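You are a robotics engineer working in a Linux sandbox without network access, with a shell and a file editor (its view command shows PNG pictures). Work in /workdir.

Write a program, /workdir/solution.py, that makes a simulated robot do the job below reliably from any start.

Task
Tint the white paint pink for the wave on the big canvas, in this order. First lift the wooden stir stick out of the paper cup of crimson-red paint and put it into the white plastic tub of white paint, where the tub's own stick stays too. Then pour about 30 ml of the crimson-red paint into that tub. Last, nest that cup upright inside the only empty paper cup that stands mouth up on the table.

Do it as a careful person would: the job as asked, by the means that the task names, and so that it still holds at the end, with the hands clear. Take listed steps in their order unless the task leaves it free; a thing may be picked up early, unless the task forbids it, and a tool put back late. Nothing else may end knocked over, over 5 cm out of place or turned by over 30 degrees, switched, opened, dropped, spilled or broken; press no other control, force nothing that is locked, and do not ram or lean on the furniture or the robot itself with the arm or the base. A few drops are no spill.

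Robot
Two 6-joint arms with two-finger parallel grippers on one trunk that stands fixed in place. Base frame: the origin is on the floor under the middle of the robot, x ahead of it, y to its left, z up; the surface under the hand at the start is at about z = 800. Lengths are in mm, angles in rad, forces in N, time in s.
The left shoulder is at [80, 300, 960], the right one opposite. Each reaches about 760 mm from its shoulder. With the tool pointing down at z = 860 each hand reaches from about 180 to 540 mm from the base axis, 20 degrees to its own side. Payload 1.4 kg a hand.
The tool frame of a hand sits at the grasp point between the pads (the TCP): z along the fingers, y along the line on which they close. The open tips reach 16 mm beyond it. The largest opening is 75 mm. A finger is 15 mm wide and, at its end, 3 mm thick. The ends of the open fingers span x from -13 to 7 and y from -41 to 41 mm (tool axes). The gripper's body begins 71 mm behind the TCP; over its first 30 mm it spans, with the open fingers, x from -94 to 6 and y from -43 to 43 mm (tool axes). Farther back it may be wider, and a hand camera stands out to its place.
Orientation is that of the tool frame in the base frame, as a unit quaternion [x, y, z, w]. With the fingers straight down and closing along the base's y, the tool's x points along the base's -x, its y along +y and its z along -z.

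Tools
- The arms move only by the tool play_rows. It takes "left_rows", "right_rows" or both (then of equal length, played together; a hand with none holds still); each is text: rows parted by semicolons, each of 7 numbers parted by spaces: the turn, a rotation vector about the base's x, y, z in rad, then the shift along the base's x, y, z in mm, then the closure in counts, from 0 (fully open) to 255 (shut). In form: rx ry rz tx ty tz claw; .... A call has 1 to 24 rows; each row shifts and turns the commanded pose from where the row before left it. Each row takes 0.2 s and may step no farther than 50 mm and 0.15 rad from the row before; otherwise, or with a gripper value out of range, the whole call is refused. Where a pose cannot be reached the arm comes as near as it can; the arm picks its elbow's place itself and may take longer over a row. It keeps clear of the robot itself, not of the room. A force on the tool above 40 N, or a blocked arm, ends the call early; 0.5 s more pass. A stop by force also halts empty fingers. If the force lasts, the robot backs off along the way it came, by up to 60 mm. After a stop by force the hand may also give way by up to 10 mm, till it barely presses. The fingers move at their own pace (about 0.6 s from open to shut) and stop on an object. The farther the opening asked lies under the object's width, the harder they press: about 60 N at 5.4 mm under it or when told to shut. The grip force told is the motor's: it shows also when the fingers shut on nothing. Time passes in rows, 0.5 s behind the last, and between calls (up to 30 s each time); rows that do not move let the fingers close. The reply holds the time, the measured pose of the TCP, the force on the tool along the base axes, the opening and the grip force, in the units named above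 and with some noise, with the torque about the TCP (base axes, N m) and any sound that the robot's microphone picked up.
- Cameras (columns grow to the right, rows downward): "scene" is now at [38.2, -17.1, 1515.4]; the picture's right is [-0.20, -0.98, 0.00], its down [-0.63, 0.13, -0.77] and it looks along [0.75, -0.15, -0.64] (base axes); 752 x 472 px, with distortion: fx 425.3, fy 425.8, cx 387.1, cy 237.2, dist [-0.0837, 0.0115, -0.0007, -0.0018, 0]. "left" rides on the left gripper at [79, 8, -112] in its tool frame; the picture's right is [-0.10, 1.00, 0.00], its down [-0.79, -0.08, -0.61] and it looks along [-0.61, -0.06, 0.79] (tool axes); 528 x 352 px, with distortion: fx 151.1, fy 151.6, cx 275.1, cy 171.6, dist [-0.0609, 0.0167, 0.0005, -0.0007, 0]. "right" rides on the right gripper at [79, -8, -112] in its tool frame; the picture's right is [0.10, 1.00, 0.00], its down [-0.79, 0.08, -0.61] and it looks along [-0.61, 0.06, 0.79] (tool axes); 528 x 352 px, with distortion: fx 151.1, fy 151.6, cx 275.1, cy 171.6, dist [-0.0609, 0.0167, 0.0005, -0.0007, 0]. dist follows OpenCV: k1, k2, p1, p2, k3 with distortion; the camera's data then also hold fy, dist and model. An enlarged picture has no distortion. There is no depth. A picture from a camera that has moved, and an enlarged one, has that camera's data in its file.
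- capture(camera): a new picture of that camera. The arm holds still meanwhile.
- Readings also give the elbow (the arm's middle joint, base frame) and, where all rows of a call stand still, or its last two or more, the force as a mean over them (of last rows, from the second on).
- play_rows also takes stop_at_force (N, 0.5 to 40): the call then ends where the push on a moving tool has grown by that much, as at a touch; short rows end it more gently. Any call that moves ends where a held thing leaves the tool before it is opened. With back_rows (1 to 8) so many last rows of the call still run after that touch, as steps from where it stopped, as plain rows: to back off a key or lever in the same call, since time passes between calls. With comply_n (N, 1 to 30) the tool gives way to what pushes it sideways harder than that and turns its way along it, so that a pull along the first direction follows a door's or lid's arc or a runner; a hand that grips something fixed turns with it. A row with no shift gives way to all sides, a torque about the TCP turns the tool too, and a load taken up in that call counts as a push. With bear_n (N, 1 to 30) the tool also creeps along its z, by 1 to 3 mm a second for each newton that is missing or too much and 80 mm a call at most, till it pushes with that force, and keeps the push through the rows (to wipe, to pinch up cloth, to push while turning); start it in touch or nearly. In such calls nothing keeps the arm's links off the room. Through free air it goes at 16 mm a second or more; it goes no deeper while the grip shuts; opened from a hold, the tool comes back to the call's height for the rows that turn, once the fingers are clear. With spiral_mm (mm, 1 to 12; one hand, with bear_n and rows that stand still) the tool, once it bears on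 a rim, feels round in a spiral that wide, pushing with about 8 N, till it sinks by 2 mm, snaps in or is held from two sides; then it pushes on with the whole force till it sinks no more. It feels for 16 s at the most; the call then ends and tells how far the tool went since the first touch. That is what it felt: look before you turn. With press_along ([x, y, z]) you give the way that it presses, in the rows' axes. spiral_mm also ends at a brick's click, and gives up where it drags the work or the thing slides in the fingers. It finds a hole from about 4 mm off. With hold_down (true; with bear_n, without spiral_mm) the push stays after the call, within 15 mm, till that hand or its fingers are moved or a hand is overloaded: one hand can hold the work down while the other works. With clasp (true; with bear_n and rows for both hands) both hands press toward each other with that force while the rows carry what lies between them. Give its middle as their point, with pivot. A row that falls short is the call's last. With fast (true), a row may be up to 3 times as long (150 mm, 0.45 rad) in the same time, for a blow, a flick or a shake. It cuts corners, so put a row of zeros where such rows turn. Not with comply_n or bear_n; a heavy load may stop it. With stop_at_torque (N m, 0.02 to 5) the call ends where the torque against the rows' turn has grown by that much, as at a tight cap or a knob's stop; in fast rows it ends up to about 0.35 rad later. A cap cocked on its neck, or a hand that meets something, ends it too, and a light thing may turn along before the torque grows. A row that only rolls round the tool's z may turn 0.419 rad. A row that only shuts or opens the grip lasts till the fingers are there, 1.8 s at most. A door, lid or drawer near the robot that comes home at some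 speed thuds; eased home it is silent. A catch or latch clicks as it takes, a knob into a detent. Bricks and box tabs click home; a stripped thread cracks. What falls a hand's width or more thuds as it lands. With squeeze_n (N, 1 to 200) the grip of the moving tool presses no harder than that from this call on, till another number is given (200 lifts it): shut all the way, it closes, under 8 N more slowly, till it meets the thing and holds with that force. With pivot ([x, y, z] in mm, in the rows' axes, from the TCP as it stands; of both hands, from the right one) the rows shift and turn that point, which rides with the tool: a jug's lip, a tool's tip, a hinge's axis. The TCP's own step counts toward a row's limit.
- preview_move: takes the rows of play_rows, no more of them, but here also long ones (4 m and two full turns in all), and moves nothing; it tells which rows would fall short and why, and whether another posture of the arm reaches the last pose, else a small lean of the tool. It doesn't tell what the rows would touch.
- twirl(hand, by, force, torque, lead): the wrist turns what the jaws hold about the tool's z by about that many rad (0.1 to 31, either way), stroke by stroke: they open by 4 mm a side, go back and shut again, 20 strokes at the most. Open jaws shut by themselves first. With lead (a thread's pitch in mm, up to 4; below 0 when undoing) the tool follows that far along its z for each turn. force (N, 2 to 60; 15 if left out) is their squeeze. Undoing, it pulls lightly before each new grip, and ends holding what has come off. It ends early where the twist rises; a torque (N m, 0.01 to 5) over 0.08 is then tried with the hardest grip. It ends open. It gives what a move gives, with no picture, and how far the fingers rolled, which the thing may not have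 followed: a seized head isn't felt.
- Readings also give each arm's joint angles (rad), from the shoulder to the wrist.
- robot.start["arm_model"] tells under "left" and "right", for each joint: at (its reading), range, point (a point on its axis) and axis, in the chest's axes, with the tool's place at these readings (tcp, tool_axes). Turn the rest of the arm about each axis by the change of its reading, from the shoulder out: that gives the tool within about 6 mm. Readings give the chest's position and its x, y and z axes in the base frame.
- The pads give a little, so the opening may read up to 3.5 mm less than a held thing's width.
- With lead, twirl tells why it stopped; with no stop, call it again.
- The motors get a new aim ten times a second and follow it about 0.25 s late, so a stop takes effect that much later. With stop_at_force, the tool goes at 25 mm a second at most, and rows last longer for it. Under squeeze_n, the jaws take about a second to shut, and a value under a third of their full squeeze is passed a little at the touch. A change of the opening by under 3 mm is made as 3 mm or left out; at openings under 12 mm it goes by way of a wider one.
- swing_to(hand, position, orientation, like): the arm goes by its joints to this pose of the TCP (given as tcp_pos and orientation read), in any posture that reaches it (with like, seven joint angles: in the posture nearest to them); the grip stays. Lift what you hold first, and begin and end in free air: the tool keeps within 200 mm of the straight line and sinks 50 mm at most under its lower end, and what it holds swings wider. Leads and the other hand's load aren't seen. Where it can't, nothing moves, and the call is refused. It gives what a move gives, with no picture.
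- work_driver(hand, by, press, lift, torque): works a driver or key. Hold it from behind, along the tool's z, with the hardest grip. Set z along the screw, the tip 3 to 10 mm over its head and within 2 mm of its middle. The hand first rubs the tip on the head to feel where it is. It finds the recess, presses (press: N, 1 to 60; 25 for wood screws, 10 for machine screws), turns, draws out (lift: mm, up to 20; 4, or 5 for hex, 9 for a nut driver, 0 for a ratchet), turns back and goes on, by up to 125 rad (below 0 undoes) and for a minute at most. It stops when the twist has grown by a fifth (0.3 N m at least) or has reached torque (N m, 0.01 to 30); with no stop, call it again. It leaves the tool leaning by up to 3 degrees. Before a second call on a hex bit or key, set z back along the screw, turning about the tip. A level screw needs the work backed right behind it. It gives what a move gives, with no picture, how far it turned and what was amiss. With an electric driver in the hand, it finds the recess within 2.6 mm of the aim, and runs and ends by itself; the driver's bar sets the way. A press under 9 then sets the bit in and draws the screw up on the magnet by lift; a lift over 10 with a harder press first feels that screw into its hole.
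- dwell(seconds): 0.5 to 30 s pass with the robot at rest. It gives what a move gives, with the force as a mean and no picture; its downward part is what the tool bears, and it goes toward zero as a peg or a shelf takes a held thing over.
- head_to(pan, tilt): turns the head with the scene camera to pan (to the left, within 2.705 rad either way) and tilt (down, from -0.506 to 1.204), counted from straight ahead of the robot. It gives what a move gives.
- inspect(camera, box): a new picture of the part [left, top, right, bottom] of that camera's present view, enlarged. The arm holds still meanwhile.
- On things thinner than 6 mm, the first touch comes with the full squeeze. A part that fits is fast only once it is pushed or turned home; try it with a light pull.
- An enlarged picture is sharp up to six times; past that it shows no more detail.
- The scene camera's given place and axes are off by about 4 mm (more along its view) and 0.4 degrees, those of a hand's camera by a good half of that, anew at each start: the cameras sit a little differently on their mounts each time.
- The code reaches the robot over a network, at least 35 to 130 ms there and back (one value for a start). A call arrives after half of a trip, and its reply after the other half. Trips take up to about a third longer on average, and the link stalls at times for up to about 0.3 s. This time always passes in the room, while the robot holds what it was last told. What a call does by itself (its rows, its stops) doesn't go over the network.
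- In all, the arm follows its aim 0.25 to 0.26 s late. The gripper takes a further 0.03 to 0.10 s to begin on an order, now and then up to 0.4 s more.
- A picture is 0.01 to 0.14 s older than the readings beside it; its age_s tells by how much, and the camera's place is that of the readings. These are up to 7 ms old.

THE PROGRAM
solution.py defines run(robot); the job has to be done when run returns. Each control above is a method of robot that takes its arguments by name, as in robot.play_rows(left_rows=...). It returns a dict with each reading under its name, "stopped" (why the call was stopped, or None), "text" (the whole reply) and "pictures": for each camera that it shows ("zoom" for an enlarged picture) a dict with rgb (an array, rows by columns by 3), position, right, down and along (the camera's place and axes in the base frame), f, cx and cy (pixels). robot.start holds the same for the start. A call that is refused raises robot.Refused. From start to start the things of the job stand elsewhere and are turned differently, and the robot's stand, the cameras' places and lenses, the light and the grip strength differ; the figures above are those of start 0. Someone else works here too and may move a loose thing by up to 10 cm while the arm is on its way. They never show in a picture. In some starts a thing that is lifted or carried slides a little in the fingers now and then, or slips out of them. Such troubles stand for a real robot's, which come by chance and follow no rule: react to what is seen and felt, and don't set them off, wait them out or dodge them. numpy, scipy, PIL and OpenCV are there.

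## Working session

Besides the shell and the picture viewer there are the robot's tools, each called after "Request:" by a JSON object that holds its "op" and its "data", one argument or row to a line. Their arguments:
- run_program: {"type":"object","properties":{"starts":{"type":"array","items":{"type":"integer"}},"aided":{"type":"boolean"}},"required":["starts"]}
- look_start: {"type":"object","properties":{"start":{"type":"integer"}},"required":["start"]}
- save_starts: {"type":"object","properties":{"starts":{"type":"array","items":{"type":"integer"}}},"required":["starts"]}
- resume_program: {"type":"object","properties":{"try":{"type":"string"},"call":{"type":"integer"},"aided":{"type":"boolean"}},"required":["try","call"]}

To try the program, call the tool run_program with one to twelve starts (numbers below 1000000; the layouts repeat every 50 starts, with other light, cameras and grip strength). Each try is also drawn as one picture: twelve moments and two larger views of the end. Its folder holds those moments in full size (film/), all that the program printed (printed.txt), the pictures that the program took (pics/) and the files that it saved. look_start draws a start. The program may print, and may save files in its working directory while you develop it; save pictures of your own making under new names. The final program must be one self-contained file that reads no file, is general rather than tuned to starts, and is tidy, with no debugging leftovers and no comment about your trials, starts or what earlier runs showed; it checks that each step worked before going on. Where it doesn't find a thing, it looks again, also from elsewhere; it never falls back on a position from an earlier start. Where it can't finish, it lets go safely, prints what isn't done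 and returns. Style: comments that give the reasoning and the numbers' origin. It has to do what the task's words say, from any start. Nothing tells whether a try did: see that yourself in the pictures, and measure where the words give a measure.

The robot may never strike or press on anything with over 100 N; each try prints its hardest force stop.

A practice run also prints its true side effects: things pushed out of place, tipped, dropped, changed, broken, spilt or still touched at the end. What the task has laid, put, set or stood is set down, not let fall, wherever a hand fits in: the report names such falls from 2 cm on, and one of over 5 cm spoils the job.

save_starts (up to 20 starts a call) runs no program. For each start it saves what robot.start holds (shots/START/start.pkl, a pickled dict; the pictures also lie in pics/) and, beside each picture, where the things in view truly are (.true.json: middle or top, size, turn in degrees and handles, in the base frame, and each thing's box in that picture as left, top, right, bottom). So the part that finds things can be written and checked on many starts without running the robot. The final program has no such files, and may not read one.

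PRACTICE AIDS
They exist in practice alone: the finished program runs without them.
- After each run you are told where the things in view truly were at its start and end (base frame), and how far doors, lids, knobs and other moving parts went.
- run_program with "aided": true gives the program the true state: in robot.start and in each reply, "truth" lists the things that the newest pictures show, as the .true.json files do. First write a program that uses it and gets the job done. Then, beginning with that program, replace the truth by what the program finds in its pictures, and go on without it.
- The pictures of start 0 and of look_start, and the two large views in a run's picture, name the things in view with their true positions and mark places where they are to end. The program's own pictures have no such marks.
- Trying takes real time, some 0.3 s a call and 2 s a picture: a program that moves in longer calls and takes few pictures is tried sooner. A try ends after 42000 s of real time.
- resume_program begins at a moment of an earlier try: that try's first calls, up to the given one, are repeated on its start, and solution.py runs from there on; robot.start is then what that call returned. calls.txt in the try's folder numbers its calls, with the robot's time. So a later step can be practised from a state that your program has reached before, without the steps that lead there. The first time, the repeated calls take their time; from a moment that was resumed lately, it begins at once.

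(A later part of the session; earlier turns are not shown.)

```bash
cd /workdir; cat dev/d_arm.py dev/e_plan.py
```

```text
# ---------------------------------------------------------------- moving

SQUEEZE = 7.5       # N; at half of that a tilted cup swings round in the fingers


class Trouble(Exception):
    """A step did not work as planned."""


class Arm:
    """One arm, moved in poses of the room.

    The motors' readings are some mm and degrees off the truth. `offset` and `twist` hold that
    error as the hand's camera last measured it, and every pose is converted through them.
    """

    def __init__(self, robot, side):
        self.robot, self.side = robot, side
        self.kinematics = Kinematics(robot.start, side)
        self.offset, self.twist = np.zeros(3), np.eye(3)
        self.lead, self.ways = (np.zeros(3), np.zeros(3)), np.zeros(6)
        self.claw, self.opening = 0, 75
        self.take(robot.start)
        self.command = self.aim = self.read
        self.camera = robot.start["pictures"][side]
        self.camera_from = self.read
        self.mount = np.zeros(3)
        self.load = None

    def take(self, reply):
        self.reply = reply
        self.read = (np.array(reply[self.side + "_tcp_pos"], float),
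                     Rotation.from_quat(reply[self.side + "_orientation"]).as_matrix())
        self.width = reply[self.side + "_gripper_width"]

    @property
    def pose(self):
        return self.read[0] + self.offset, self.twist @ self.read[1]

    def as_read(self, pose):
        return pose[0] - self.offset, self.twist.T @ pose[1]

    def slack(self, poses):
        return self.kinematics.slack([self.as_read(p) for p in poses])

    def azimuths(self, point, step=5):
        """The ways in which the fingers may point at a place: the wrist swings 60 degrees each way."""
        return bearing(point - self.kinematics.swivel) + rad(np.arange(-60, 61, step))

    def swing(self, azimuth, point):
        return azimuth - bearing(point - self.kinematics.swivel)

    def raised(self, pose, z):
        """The pose lifted to height z, and drawn toward the shoulder as far as the reach asks."""
        back = heading(bearing(self.kinematics.swivel - pose[0]))
        poses = [shifted(pose, max(z - pose[0][2], 0) * UP + by * back) for by in range(0, 120, 3)]
        slack = self.slack(poses)
        return poses[np.argmax(slack >= min(6, slack.max()))]

    def overhead(self, pose):
        """The pose raised till the hand and what it holds pass over everything on the table."""
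        balls = np.vstack([hand_balls(self.side, 75)] + ([self.load.balls] if self.load else []))
        return self.raised(pose, OVERHEAD - (balls[:, :3] @ pose[1][2] - balls[:, 3]).min())

    def costs(self, ways, obstacles, balls):
        """For ways of equally many poses: how near each comes to the reach's end and to obstacles.

        The cost is 1 for a gap of 8 mm or with no reach to spare, and endless for a gap under
        2 mm or out of reach.
        """
        costs = np.full(len(ways), np.inf)
        slack = self.slack([pose for way in ways for pose in way]).reshape(len(ways), -1).min(1) if ways else costs
        near = np.flatnonzero(slack >= 0)
        if len(near):
            gap = clearance(obstacles, [pose for i in near for pose in ways[i]], balls).reshape(len(near), -1).min(1)
            costs[near] = np.where(gap > 2, np.exp(-slack[near] / 8) + np.exp((8 - gap.clip(0)) / 7), np.inf)
        return costs

    def against_friction(self, pose, before, after):
        """The command for a pose: each joint is led by its dead band, the way it has to go.

        The bands are 90 % of what back-and-forth moves show (rad); the shoulder's grows with the
        arm's reach. Led by more, a joint would overshoot.
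        """
        self.ways = np.where(np.abs(after - before) > 0.001, np.sign(after - before), self.ways)
        reach = np.linalg.norm((pose[0] - self.kinematics.swivel)[:2])
        bands = np.array([3.3, 0.02 * reach, 8.5, 7.0, 5.0, 4.7]) * 1e-3
        plain, led = self.kinematics.place(after), self.kinematics.place(after + self.ways * bands)
        return (pose[0] + led[0] - plain[0] + self.lead[0], turn(self.lead[1]) @ led[1] @ plain[1].T @ pose[1])

    def play(self, commands, **options):
        """Sends poses as rows; a step that is too long for one row (50 mm, 0.15 rad) is split."""
        rows, last = [], self.command
        for p, axes in commands:
            step = np.r_[turn_vector(axes @ last[1].T), p - last[0]]
            parts = 1 + int(max(np.linalg.norm(step[:3]) / 0.148, np.linalg.norm(step[3:]) / 49.5))
            rows += [" ".join("%.5f" % v for v in step / parts) + " %d" % self.claw] * parts
            last = p, axes
        for first in range(0, len(rows), 24):
            self.take(self.robot.play_rows(**{self.side + "_rows": "; ".join(rows[first:first + 24])}, **options))
            if self.reply["stopped"]:
                self.command = self.aim = self.read
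                raise Trouble(str(self.reply["stopped"]))
        # At the end of its reach, as after a stop, the robot goes on from where the hand is.
        short = any("out of reach" in key for key in self.reply) or np.linalg.norm(turn_vector(last[1] @ self.read[1].T)) > 0.15
        self.command, self.aim = self.read if short else last, last

    def go(self, *poses, pace=35.0, **options):
        """Through the poses, easing in and out; pace is the longest row in mm (300 mm to 1 rad)."""
        knots = [self.read] + [self.as_read(p) for p in poses]
        if self.kinematics.slack(knots[1:]).min() < -15:
            raise Trouble("the %s arm does not reach so far" % self.side)
        lengths = [max(np.linalg.norm(b[0] - a[0]), 300 * np.linalg.norm(turn_vector(b[1] @ a[1].T)), 1e-6)
                   for a, b in zip(knots, knots[1:])]
        ends = np.r_[0, np.cumsum(lengths)]
        calls = int(np.ceil(ends[-1] / (17 * pace)))
        count = int(np.ceil(ends[-1] / calls / pace * 1.33)) + 1
        speeds = np.minimum(1, 4 * np.minimum(np.arange(count) + 0.5, count - 0.5 - np.arange(count)) / count)
        for call in range(calls):
            way = [self.read]
            for s in (call + np.cumsum(speeds) / speeds.sum()) * ends[-1] / calls:
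                i = min(np.searchsorted(ends, s, "right") - 1, len(lengths) - 1)
                way += between(knots[i], knots[i + 1], [(s - ends[i]) / lengths[i]])
            q = self.kinematics.solve(way)[0]
            self.play([self.against_friction(*step) for step in zip(way[1:], q, q[1:])], **options)

    def reach(self, *poses, within=1.5, tries=3, **options):
        """Goes there and makes up for what is left, mostly the sag under the load, by a lasting lead."""
        most = 20 if self.load else 7           # a miss that outlasts such a lead is something in the way
        for _ in range(tries):
            self.go(*poses, **options)
            poses, goal = poses[-1:], self.as_read(poses[-1])
            miss, twist = goal[0] - self.read[0], turn_vector(goal[1] @ self.read[1].T)
            if np.linalg.norm(miss) < within and np.linalg.norm(twist) < 0.008 * within:
                break
            self.lead = np.clip(self.lead[0] + 0.8 * miss, -most, most), np.clip(self.lead[1] + 0.8 * twist, -0.05, 0.05)
        if np.linalg.norm(miss) > (7 if tries > 1 and np.abs(self.lead[0]).max() == most else 30):
            raise Trouble("the %s arm fell short" % self.side)

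    def rest(self, seconds=1.2):
        """After a move the hand sinks through the gears' play for about a second, unseen by the motors."""
        self.take(self.robot.dwell(seconds=seconds))

    def open(self, opening):
        self.load, self.lead = None, (np.zeros(3), np.zeros(3))
        self.claw, self.opening = int(round(255 * (1 - opening / 75))), opening
        self.play([self.aim])

    def travel(self, goal, **options):
        """Up, across and down to goal, each as a move of its own so that no corner is cut."""
        pace = 22.0 if self.load else 40.0
        for pose in (self.overhead(self.pose), self.overhead(goal)):
            if np.linalg.norm(pose[0] - self.pose[0]) > 4 and np.linalg.norm(pose[0] - goal[0]) > 4:
                self.go(pose, pace=pace)
        self.reach(goal, pace=pace, **options)

    def shut(self):
        """A gentle grip closes slowly, so this waits till the fingers stand."""
        self.claw = 255
        for _ in range(6):
            before = self.width
            self.play([self.aim], squeeze_n=SQUEEZE)
            if abs(self.width - before) < 0.4:
                break

    def grasp(self, kind, foot, axis):
        self.shut()
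        load = Load(kind, self.pose, foot, axis)
        if not load.narrowest < self.width < 71:
            raise Trouble("the fingers missed the " + kind)
        self.load = load

    def placed(self, view, pose, read):
        """A view that this hand's camera gave at the reading `read`, for the hand at a true pose."""
        view, moved = dict(view), pose[1] @ read[1].T
        view["position"] = pose[0] + moved @ (view["position"] - read[0]) + pose[1] @ self.mount
        for key in ("right", "down", "along"):
            view[key] = moved @ view[key]
        return view

    def view_from(self, pose, screens=()):
        """How the camera would see from a pose."""
        return dict(self.placed(self.camera, pose, self.camera_from), screens=screens)

    def look(self, point, radius, screens=()):
        """An enlarged picture of the ball round a point of the room."""
        picture = enlarge(self.robot, self.side, self.view_from(self.pose), point, radius)
        return dict(self.placed(picture, self.pose, self.read), screens=screens)

    def viewpoint(self, pose, pot, screens):
        """The pose drawn back till the camera, which looks upward past the fingers, shows the pot well."""
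        ways = heading(bearing(np.array([pose[1][:, 2], pot.base - self.kinematics.swivel])))
        poses = [shifted(pose, -back * way) for back in range(0, 150, 10) for way in ways]
        worth = [pot.share_shown(self.view_from(p, screens)) - np.linalg.norm(p[0] - pose[0]) / 1000 for p in poses]
        return poses[np.argmax(worth + np.minimum(self.slack(poses) - 5, 0) / 10)]

    def calibrate(self):
        """The camera sits up to 4 mm off its given place; its view of the open fingers tells how."""
        shift, seen = finger_shift(self.look(self.pose[0] - 10 * self.pose[1][:, 2], 48), self.pose)
        if seen > 0.7:
            self.mount = self.mount - shift

    def correct(self, seen, seen_axis, base):
        """Takes the readings' error from an upright thing that was seen elsewhere than it stands."""
        self.offset = self.offset + misplaced(self.pose[0], seen, seen_axis, base)
        self.twist = turn_onto(seen_axis, UP) @ self.twist


class Load:
    """A stick or cup as it sits in a hand: its foot and its upward axis in the tool frame."""

    def __init__(self, kind, hand, foot, axis):
        self.kind, self.foot, self.axis = kind, hand[1].T @ (foot - hand[0]), hand[1].T @ axis
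        self.standing = turn_onto(self.axis, UP)
        self.narrowest = 5 if kind == "stick" else 45       # fingers that are closer hold nothing
        if kind == "stick":
            points, size = self.foot + np.linspace(3, 120, 14)[:, None] * self.axis, 5.0
        else:
            heights = np.array([[1.0], [25.0], [50.0], [77.0]])
            points, size = ring(self.foot, self.axis, cup_radius(heights), heights, rad(np.arange(0, 360, 24)),
                                np.array([0, 1e3, 0])).reshape(-1, 3), 1.0
        self.balls = np.c_[points, np.full(len(points), size)]

    def place(self, hand):
        return hand[0] + hand[1] @ self.foot, hand[1] @ self.axis

    def hand(self, foot, azimuth, tilt=np.eye(3)):
        """The hand's pose that has it upright with the fingers toward azimuth, then tilted about its foot."""
        axes = tilt @ turn(UP * (azimuth - bearing(self.standing[:, 2]))) @ self.standing
        return foot - axes @ self.foot, axes


# ---------------------------------------------------------------- planning

GRIP_HEIGHT = CUP_H - 10.0      # so high that the cup is nearly home when the tips meet the other rim
STICK_GRIP = 15.0               # from the stick's top: the fingers then stay above the tub's rim
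STICK_OPENING = 40.0
REGRASP = 6.0                   # what it is worth to spare the cup a second grasp


def cheapest(costs, plans):
    return (costs.min(), plans[costs.argmin()]) if np.isfinite(costs).any() else (np.inf, None)


def lead_in(goal):
    """Poses on the way to a grasp: well above it for a first look, then along the fingers."""
    fingers = goal[1][:, 2]
    return [shifted(goal, -back * fingers + up * UP) for back, up in ((65, 95), (48, 38), (40, 0), (18, 0), (0, 0))]


def plan_stick_grasp(arm, room, cup):
    """A grasp of the stick's edges near its top. A stick met askew turns flat as the fingers shut."""
    foot, top = stick_ends(cup.base, cup.leans[0], cup.rest)
    along, edge = unit(top - foot), heading(cup.leans[0] + np.pi / 2)
    goals, extra = [], []
    for askew in rad(np.arange(-180, 180, 15)):
        closing = turn(askew * along) @ edge
        for angle in rad(np.arange(20, 101, 5)):
            fingers = turn(-angle * closing) @ -along
            if abs(np.sin(askew)) < 0.75 and fingers @ heading(bearing(top - arm.kinematics.swivel)) > 0.3:
                goals.append((top - STICK_GRIP * along, np.column_stack([np.cross(closing, fingers), closing, fingers])))
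                extra.append(6 * np.sin(askew) ** 2 + ((angle - rad(32)) / rad(20)) ** 2)
    things = room.everything(cup) + [cup.wall]
    return cheapest(arm.costs([lead_in(g) for g in goals], things, hand_balls(arm.side, STICK_OPENING)) + extra, goals)


def plan_stick_set(arm, room, pot):
    """The hand's pose that stands the stick on the pot's bottom, leaning a little toward the hand."""
    goals, extra = [], []
    for azimuth in arm.azimuths(pot.base):
        for slant in rad([12, 20, 26, 32]):
            for ahead, aside in ((a, b) for a in (-4, 6, 16) for b in (-22, -11, 0, 11, 22)):
                foot = pot.base + ahead * heading(azimuth) + aside * heading(azimuth + np.pi / 2) + 5 * UP
                goals.append(arm.load.hand(foot, azimuth, tilting(azimuth + np.pi, slant)))
                extra.append((aside / 40) ** 2 + 2 * abs(rad(20) - slant) + arm.swing(azimuth, pot.base) ** 2)
    ways = [[shifted(g, up * UP) for up in (0, 20, 40, 60, 85, pot.height + 12)] for g in goals]
    balls = np.vstack([arm.load.balls, hand_balls(arm.side, 30)])
    return cheapest(arm.costs(ways, room.standing(), balls) + extra, goals)


def cup_grasp(base, azimuth, pitch, short):
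    return base + GRIP_HEIGHT * UP - short * heading(azimuth), tool_axes(azimuth, pitch)


def grasp_styles(arms, room):
    """For each arm, pitches and depths of a grasp of the cup, rated also by how it could nest it then.

    The flatter the hand and the nearer the cup to its tips, the farther it reaches; but under
    19 degrees its camera meets the table, and the tips have to pass the cup's middle.
    Also gives the cost of nesting above which a second grasp is the better way.
    """
    styles = [(pitch, short) for pitch in rad([19, 21, 24, 28, 33]) for short in (3, 8)]
    loads = [Load("cup", cup_grasp(0 * UP, 0, *style), 0 * UP, UP) for style in styles]
    onward = np.array([[plan_nest(arm, room, load)[0] for load in loads] for arm in arms])
    most = min(onward.min(), 30) + REGRASP
    return {arm: [(pitch, short, min(cost, most) + ((pitch - rad(26)) / rad(25)) ** 2 + short / 12)
                  for (pitch, short), cost in zip(styles, costs)] for arm, costs in zip(arms, onward)}, most


def plan_cup_grasp(arm, room, base, styles):
    options = [(cup_grasp(base, azimuth, pitch, short), extra)
               for pitch, short, extra in styles for azimuth in arm.azimuths(base, 3)]
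    goals, extra = zip(*options)
    ways = [lead_in(g) + [shifted(g, 20 * UP)] for g in goals]
    return cheapest(arm.costs(ways, room.everything(room.find("red")), hand_balls(arm.side, 75)) + extra, goals)


def nest_pose(load, base, azimuth, slant, height):
    """The hand's pose that has the cup's foot so high in or over the empty cup.

    A slant, foot first, flattens the hand for a longer reach; the part that is inside stays central.
    """
    ahead = max(CUP_H - height, 0) / 2 * np.tan(slant)
    return load.hand(base + height * UP + ahead * heading(azimuth), azimuth, tilting(azimuth + np.pi, slant))


def nest_way(arm, load, base, azimuth):
    """Two poses over the empty cup, one just inside it and one in its seat; and the last slant.

    Each has the least slant with which it is in reach and, if that allows, the hand dips by so
    many degrees that its camera shows the empty cup and, in the end, stays off the table.
    """
    way, slants = [], rad(np.arange(-14, 21))
    for stage, back, dip in ((CUP_H + 32, 25, 16), (CUP_H + 12, 0, 14), (CUP_H - 16, 0, 10), (None, 0, 7)):
        poses = []
        for slant in slants:
            place, axes = nest_pose(load, -CUP_H * UP, azimuth, slant, CUP_H)
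            on_rim = CUP_H + 3.5 - (place + axes @ [6, 0, 16])[2]
            wedged = (CUP_H * np.tan(abs(slant)) + 1.3) / (2 * CUP_FLARE + np.tan(abs(slant)))
            height = stage or max(on_rim, wedged, NESTED - 2)
            poses.append(nest_pose(load, base - back * heading(azimuth), azimuth, slant, height))
        too_flat = (rad(dip) + np.arcsin([axes[2, 2] for _, axes in poses])).clip(0)
        best = np.argmin(np.abs(slants) + 2 * too_flat + 0.06 * (4 - arm.slack(poses)).clip(0))
        way.append(poses[best])
    return way, slants[best]


def plan_nest(arm, room, load):
    empty = room.find("empty")
    if not empty:
        return np.inf, None
    azimuths = arm.azimuths(empty.base)[6:-6:2]
    ways, slants = zip(*(nest_way(arm, load, empty.base, azimuth) for azimuth in azimuths))
    costs = arm.costs(ways, room.everything(empty), hand_balls(arm.side, 75))
    return cheapest(costs + (np.array(slants) / rad(5)) ** 2, azimuths)


def plan_set_down(arm, arms, room, near):
    """A bare spot for the held cup, chosen so that one of the arms can take it on from there."""
    steps = np.arange(-160, 161, 20.0)
    spots = near * [1, 1, 0] + np.stack(np.meshgrid(steps, steps, [TABLE]), -1).reshape(-1, 3)
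    gaps = np.min([room.from_clutter(spots) + 12] + [d(spots + 60 * UP) for d in room.standing()], 0)
    (styles, most), options = grasp_styles(arms, room), []
    # If the cup has swung so that the camera would meet the table, it is set on its foot's far edge.
    slant = np.clip(rad(19) + np.arcsin(arm.load.standing[2, 2]), 0, rad(20))
    for spot in spots[gaps > 52]:
        goals = [arm.load.hand(spot + CUP_R0 * np.sin(slant) * UP, azimuth, tilting(azimuth, slant))
                 for azimuth in arm.azimuths(spot)]
        ways = [lead_in(g) + [shifted(g, up * UP) for up in (30, 60)] for g in goals]
        cost, goal = cheapest(arm.costs(ways, room.everything(), hand_balls(arm.side, 75)), goals)
        if cost < 4:
            onward = min(plan_cup_grasp(other, room, spot, styles[other])[0] for other in arms)
            options.append((cost + min(onward, most + REGRASP) + np.linalg.norm((spot - near)[:2]) / 300, goal))
    return min(options, key=lambda option: option[0], default=(np.inf, None))


def pour_pose(load, tub, azimuth, toward, margin, tilt):
    """The hand's pose for a tilt, with the cup's lowest point `margin` mm over the tub's rim.

    The lip is a little past the tub's middle, as the last slow drops creep back along the wall.
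    """
    turning = tilting(toward, tilt)
    lip, heel = (turning @ (cup_radius(h) * heading(toward) + h * UP) for h in (CUP_H, 0.0))
    place = tub.base + 18 * heading(toward) + (TUB_H + margin + max(lip[2] - heel[2], 0)) * UP
    return load.hand(place - lip, azimuth, turning)


def plan_pour(arm, room, last_tilt):
    """The hand rolls sideways. It dips only a little with that, or the cup would swing in the fingers."""
    tub = room.find("tub")
    plans, extra = [], []
    for azimuth in arm.azimuths(tub.base, 10):
        for aside in rad([-88, -80, -72, 72, 80, 88]):
            for margin in (18, 26, 36, 48):
                plans.append((azimuth, azimuth + aside, margin))
                extra.append(((abs(aside) - rad(80)) / rad(20)) ** 2 + margin / 30 + arm.swing(azimuth, tub.base) ** 2)
    ways = [[pour_pose(arm.load, tub, *plan, tilt) for tilt in np.linspace(0.4, 1, 5) * last_tilt] for plan in plans]
    balls = np.vstack([arm.load.balls, hand_balls(arm.side, arm.width)])
    return cheapest(arm.costs(ways, room.standing(), balls) + extra, plans)


# ---------------------------------------------------------------- paint

def cup_holds(tilt, lip=CUP_H):
    """The ml in a cup tilted so, under the level that meets its lower side at the height `lip`."""
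    heights = np.linspace(CUP_FLOOR, lip, 200)
    r = cup_radius(heights) - 0.4
    dry = np.clip((cup_radius(lip) - 0.4 - (lip - heights) / np.tan(max(tilt, 1e-6))) / r, -1, 1)
    return np.mean(r * r * (np.arccos(dry) - dry * np.sqrt(1 - dry * dry))) * (lip - CUP_FLOOR) / 1000


def tilt_leaving(ml):
    """The tilt at which that much paint just stays in the cup."""
    tilts = rad(np.arange(88, 0, -1.0))
    return np.interp(ml, [cup_holds(tilt) for tilt in tilts], tilts)


def tub_gain(before, after):
    return np.pi * (tub_radius((before + after) / 2) - 1) ** 2 * (after - before) / 1000
```

```bash
cd /workdir; cat dev/a_geom.py dev/c_space.py
```

```text
from functools import lru_cache, partial

import cv2
import numpy as np
from scipy.ndimage import gaussian_filter1d, map_coordinates, maximum_filter1d
from scipy.spatial.transform import Rotation

rad = np.radians
UP = np.array([0.0, 0.0, 1.0])

# Sizes of the things in mm, measured in enlarged pictures.
TABLE = 800.0
CUP_H, CUP_R0, CUP_FLARE = 78.0, 25.4, 0.125    # wall radius = CUP_R0 + CUP_FLARE * height
CUP_FLOOR = 4.5
CUP_WIDTH = 70.0                                # between the fingers, before it gives
CUP_BAND = (15.6, 60.1)                         # heights of the teal band's edges
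CUP_BEAD = (35.6, 76.3)                         # radius and height of the rolled rim's middle
NESTED = 29.0                                   # how far one cup stands out of another
TUB_H, TUB_R0, TUB_FLARE = 108.0, 44.0, 0.098
TUB_BEAD = (57.3, 106.0)
STICK_L, STICK_W = 150.0, 15.0
# A stick at rest has its foot in the pot's far corner and lies on the rim: the foot's place along
# its lean, the foot's height, the slope and the length that shows bare from any side.
STICK_IN_CUP, STICK_IN_TUB = (-22.0, 5.6, rad(55), 55.0), (-39.7, 4.4, rad(49), 32.0)
# A finger's inner and outer outline as its camera sees them, in tool axes at the full opening.
FINGER_EDGES = (((-11.2, 37.5, 10), (-38.5, 37.5, -30), 1), ((6, 41.1, 12), (6, 42.9, 2), -1))
CANVAS_SIZE = (487.0, 615.0)                    # as seen from the head, with its near side
CANVAS_TOP = TABLE + 108.0                      # a 30 mm frame on upturned cups
OVERHEAD = TABLE + 142.0                        # the sticks' tops, at 130, are the tallest things
CLUTTER_TOP = TABLE + 32.0                      # the airbrush, the tallest thing that lies flat

MAP_STEP = 3.0                                  # the table as a map: cell (i, j) lies at MAP[i, j]
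MAP = np.stack(np.meshgrid(np.arange(150, 1300, MAP_STEP), np.arange(-900, 700, MAP_STEP), [0.0], indexing="ij"), -1)[:, :, 0]


# ---------------------------------------------------------------- geometry

def unit(v):
    v = np.asarray(v, float)
    return v / np.linalg.norm(v, axis=-1, keepdims=True)


def turn(vector):
    return Rotation.from_rotvec(vector).as_matrix()


def turn_vector(matrix):
    return Rotation.from_matrix(matrix).as_rotvec()


def turn_onto(a, b):
    """The least turn that takes direction a to direction b."""
    axis = np.cross(a, b)
    sine = np.linalg.norm(axis)
    return turn(axis / max(sine, 1e-12) * np.arctan2(sine, np.dot(a, b)))


def heading(angle):
    angle = np.asarray(angle, float)
    return np.stack([np.cos(angle), np.sin(angle), 0 * angle], -1)


def bearing(v):
    return np.arctan2(v[..., 1], v[..., 0])


def tool_axes(azimuth, pitch):
    """Fingers toward azimuth, dipped by pitch, closing level, the camera below them."""
    z = heading(azimuth) * np.cos(pitch) - UP * np.sin(pitch)
    y = heading(azimuth + np.pi / 2)
    return np.column_stack([np.cross(y, z), y, z])


def tilting(azimuth, angle):
    """The turn that leans an upright thing's top toward azimuth."""
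    return turn(angle * heading(azimuth + np.pi / 2))


def between(a, b, fractions):
    """Poses (position, axes) on the straight way from pose a to pose b."""
    v = turn_vector(b[1] @ a[1].T)
    return [(a[0] + t * (b[0] - a[0]), turn(t * v) @ a[1]) for t in fractions]


def shifted(pose, by):
    return pose[0] + by, pose[1]


def turned(pose, matrix, pivot):
    return pivot + matrix @ (pose[0] - pivot), matrix @ pose[1]


def to_rectangle(points, middle, azimuth, size):
    """How far points lie beside a level rectangle; negative inside it."""
    d = points - middle
    return np.maximum(np.abs(d @ heading(azimuth)) - size[0] / 2, np.abs(d @ heading(azimuth + np.pi / 2)) - size[1] / 2)


def project(view, points):
    d = np.asarray(points, float) - view["position"]
    depth = np.maximum(d @ view["along"], 1e-3)
    x, y = d @ view["right"] / depth, d @ view["down"] / depth
    if "dist" in view:
        k1, k2, p1, p2, k3 = view["dist"]
        r2 = np.minimum(x * x + y * y, 6.0)     # the lens formula holds only inside the picture
        s = 1 + r2 * (k1 + r2 * (k2 + r2 * k3))
        x, y = (x * s + 2 * p1 * x * y + p2 * (r2 + 2 * x * x),
                y * s + 2 * p2 * x * y + p1 * (r2 + 2 * y * y))
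    return np.stack([view["cx"] + view["f"] * x, view["cy"] + view.get("fy", view["f"]) * y], -1)


def rays(view, pixels):
    pixels = np.asarray(pixels, float)
    lens = np.array([[view["f"], 0, view["cx"]], [0, view.get("fy", view["f"]), view["cy"]], [0, 0, 1]])
    xy = cv2.undistortPoints(pixels.reshape(-1, 1, 2), lens, np.asarray(view.get("dist", np.zeros(5)), float))
    xy = xy.reshape(pixels.shape)
    return unit(view["along"] + xy[..., :1] * view["right"] + xy[..., 1:] * view["down"])


def on_level(view, pixels, z):
    d = rays(view, pixels)
    return view["position"] + d * ((z - view["position"][2]) / d[..., 2:])


class Kinematics:
    """Closed-form joint angles of one arm: a swivel, three parallel hinges, wrist yaw and roll."""

    def __init__(self, start, side):
        model = start["arm_model"][side]
        point = np.array(model["point"]) + start["chest position"]
        tcp = np.array(model["tcp"]) + start["chest position"]
        x, _, z = np.array(model["tool_axes"])
        self.swivel = point[0]
        self.shoulder = np.array([np.linalg.norm((point[1] - point[0])[:2]), point[1][2]])
        self.upper = np.linalg.norm(point[3] - point[1])
        self.fore = np.linalg.norm(point[4] - point[3])
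        # The last two axes cross in the wrist's middle.
        self.wrist = np.array([(point[6] - tcp) @ x, 0.0, (point[5] - tcp) @ z])
        self.link = (point[5] - point[4]) @ z
        fore = point[4] - point[3]
        self.crook = model["at"][1] + model["at"][3] - np.arctan2(np.hypot(*fore[:2]), fore[2])
        self.limits = np.array(model["range"])[[1, 3, 4, 5, 6]]

    def solve(self, poses):
        """Joint angles (pose, joint), and how far the arm could still stretch in mm."""
        p, axes = np.array([q[0] for q in poses]), np.array([q[1] for q in poses])
        w = p + axes @ self.wrist - self.swivel * [1, 1, 0]
        out = heading(bearing(w))
        across = np.cross(UP, out)
        z = axes[:, :, 2]
        dip = np.arctan2((z * out).sum(1), z[:, 2]) % (2 * np.pi)
        yaw = np.arcsin(np.clip((z * across).sum(1), -1, 1))
        flat = unit(across - z * (z * across).sum(1, keepdims=True))
        roll = np.arctan2((flat * axes[:, :, 0]).sum(1), (flat * axes[:, :, 1]).sum(1))
        r = np.hypot(w[:, 0], w[:, 1]) - self.shoulder[0] - self.link * np.sin(dip)
        h = w[:, 2] - self.shoulder[1] - self.link * np.cos(dip)
        span, a, b = np.hypot(r, h), self.upper, self.fore
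        bend = np.arccos(np.clip((span ** 2 - a * a - b * b) / (2 * a * b), -1, 1))
        lean = np.arctan2(r, h) - np.arctan2(b * np.sin(bend), a + b * np.cos(bend))
        elbow = bend + self.crook
        return np.stack([bearing(w), lean, elbow, dip - lean - elbow, np.pi / 2 + yaw, roll], 1), a + b - span

    def slack(self, poses):
        """How far each pose lies inside the arm's range in mm; 0.1 rad to a joint's end counts as 20."""
        q, stretch = self.solve(poses)
        room = np.minimum(q[:, 1:] - self.limits[:, 0], self.limits[:, 1] - q[:, 1:]).min(1)
        return np.minimum(stretch, 200 * room)

    def place(self, q):
        """The pose for six joint angles as solve counts them."""
        out, across = heading(q[0]), heading(q[0] + np.pi / 2)
        dip = q[1] + q[2] + q[3]
        w = self.swivel * [1, 1, 0] + self.shoulder[0] * out + self.shoulder[1] * UP
        for length, angle in ((self.upper, q[1]), (self.fore, q[1] + q[2] - self.crook), (self.link, dip)):
            w = w + length * (np.sin(angle) * out + np.cos(angle) * UP)
        z = np.sin(dip) * out + np.cos(dip) * UP
        axes = np.column_stack([np.cross(across, z), across, z])
        axes = axes @ turn([np.pi / 2 - q[4], 0, 0]) @ turn([0, 0, q[5]])
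        return w - axes @ self.wrist, axes


# ---------------------------------------------------------------- keeping clear

@lru_cache
def hand_balls(side, opening):
    """The hand as balls (x, y, z, radius) in its tool frame.

    The fingers are three-cornered plates: a straight edge on the camera's side, the other edge
    rising at 37 degrees, 3 mm thick at the tip and 23 mm at the root (side views of the hand).
    """
    balls = []
    for z in np.linspace(14, -68, 9):
        thick, top = 3 + 0.26 * (16 - z), (-3 - 0.75 * (16 - z) if z > -55 else -94)
        for x in np.linspace(5, top + 2, 2 + int((5 - top) / 25)):
            balls += [(x, way * (opening / 2 + y), z, 2) for way in (1, -1) for y in (1.5, thick - 1.5)]
    balls += [(x, y, z, 10) for x in (-4, -44, -84) for y in (-33, -11, 11, 33) for z in (-81, -91)]
    balls += [(-44, 0, z, 30) for z in (-105, -125, -145)] + [(-44, 0, z, 40) for z in (-170, -205, -240)]
    y = 8 if side == "left" else -8
    balls += [(x, y, -122, 7) for x in range(-10, 80, 10)] + [(87, y, -122, 17)]     # stalk and camera
    return np.array(balls, float)


def to_rod(a, b, points):
    along = np.clip((points - a) @ (b - a) / np.dot(b - a, b - a), 0, 1)
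    return np.linalg.norm(points - a - along[..., None] * (b - a), axis=-1) - STICK_W / 2


def to_block(aside, above):
    """Distance to an upright block from how far a point is beside it and over its top."""
    return np.where((aside > 0) & (above > 0), np.hypot(aside, above), np.maximum(aside, above))


def to_pot(points, base, r0, r1, height, hollow):
    h = points[..., 2] - base[2]
    aside = np.linalg.norm(points[..., :2] - base[:2], axis=-1) - (r0 + (r1 - r0) * np.clip(h / height, 0, 1))
    return to_block(np.abs(aside + 4) - 4 if hollow else aside, h - height)


def clearance(obstacles, poses, balls):
    """For each pose, the least gap in mm between the balls carried by it and the obstacles."""
    p, axes = np.array([q[0] for q in poses]), np.array([q[1] for q in poses])
    points = p[:, None] + balls[:, :3] @ axes.transpose(0, 2, 1)
    return (np.min([distance(points) for distance in obstacles], 0) - balls[:, 3]).min(1)


class Pot:
    """A cup or the tub where the head camera saw it, with the azimuths toward which its sticks lean."""

    def __init__(self, kind, base):
        self.kind, self.base, self.leans, self.level = kind, base, [], None
        tub = kind == "tub"
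        self.height, self.radii = (TUB_H, (47.0, 60.0)) if tub else (CUP_H, (26.0, 37.0))
        self.rest, self.fit = (STICK_IN_TUB, fit_tub) if tub else (STICK_IN_CUP, fit_cup)

    def ball(self):
        """Middle and radius of what a picture of it has to show."""
        return self.base + 0.7 * self.height * UP, self.height

    def share_shown(self, view):
        """How much of its outline that view would show."""
        eye = view["position"]
        outline = tub_outline if self.kind == "tub" else standing_cup_outline(eye, self.base, UP)
        return shows(view, np.concatenate([curve[0] for curve in outline(eye, self.base, UP)])).mean()

    def wall(self, points):
        return to_pot(points, self.base, *self.radii, self.height, self.kind == "tub")

    def sticks(self):
        return [partial(to_rod, *stick_ends(self.base, lean, self.rest)) for lean in self.leans]


class Room:
    """The table as the head camera sees it now. Its frame is the one in which all is planned."""

    def __init__(self, robot, canvas=None):
        self.robot = robot
        self.view = dict(robot.capture(camera="scene")["pictures"]["scene"])
        self.canvas = canvas or find_canvas(self.view)
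        self.pots = []
        for foot in cup_guesses(self.view):
            if to_rectangle(foot, *self.canvas, CANVAS_SIZE) > 0:       # the others bear the canvas
                self.examine(Pot("other", foot))
        tub = Pot("tub", tub_guess(self.view))
        self.examine(tub)
        self.clutter = clutter_map(self.view, tub.base)

    def zoom(self, pot):
        """An enlarged picture of a pot, where its foot is in it, and the share seen of its outline."""
        view = enlarge(self.robot, "scene", self.view, *pot.ball())
        base, _, seen = pot.fit(view, pot.base, lean=1e-4)
        return view, base, seen

    def examine(self, pot):
        """Adds a pot. One that is half hidden or stands mouth down stays just a thing to keep off."""
        view, base, seen = self.zoom(pot)
        clear = seen > 0.65 and abs(base[2] - TABLE) < 25
        if clear:
            # The camera's place is some mm off along its view: the table's height sets that right.
            pot.base = on_level(view, project(view, base + 50 * UP), TABLE + 50) - 50 * UP
            pot.seen, pot.leans = base, stick_leans(view, base, pot.rest)
        if clear and pot.kind == "tub":
            pot.level, pot.wood = tub_level(view, base), wood_area(view, base)
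        elif clear and (inner := inner_cup(view, base)) is not None:
            pot.kind, pot.leans = "nested " + content(view, inner), []
            pot.height += NESTED
        elif clear:
            pot.kind, pot.leans = content(view, base), pot.leans[:1]
            pot.level = cup_level(view, base)
        if (clear or pot.kind != "tub") and all(np.linalg.norm(pot.base - other.base) > 45 for other in self.pots):
            self.pots.append(pot)

    def find(self, kind):
        return next((pot for pot in self.pots if pot.kind == kind), None)

    def standing(self, but=None):
        """Distance functions of the canvas, the pots and their sticks."""
        things = [lambda p: to_block(to_rectangle(p, *self.canvas, CANVAS_SIZE), p[..., 2] - CANVAS_TOP)]
        return things + [d for pot in self.pots if pot is not but for d in [pot.wall, *pot.sticks()]]

    def from_clutter(self, points):
        cells = np.round((points - MAP[0, 0])[..., :2] / MAP_STEP).astype(int).clip(0, np.array(MAP.shape[:2]) - 1)
        return self.clutter[cells[..., 0], cells[..., 1]]

    def everything(self, but=None):
        """The same, with the table and what lies on it."""
        return self.standing(but) + [lambda p: p[..., 2] - TABLE,
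                                     lambda p: to_block(self.from_clutter(p) - 8, p[..., 2] - CLUTTER_TOP)]
```

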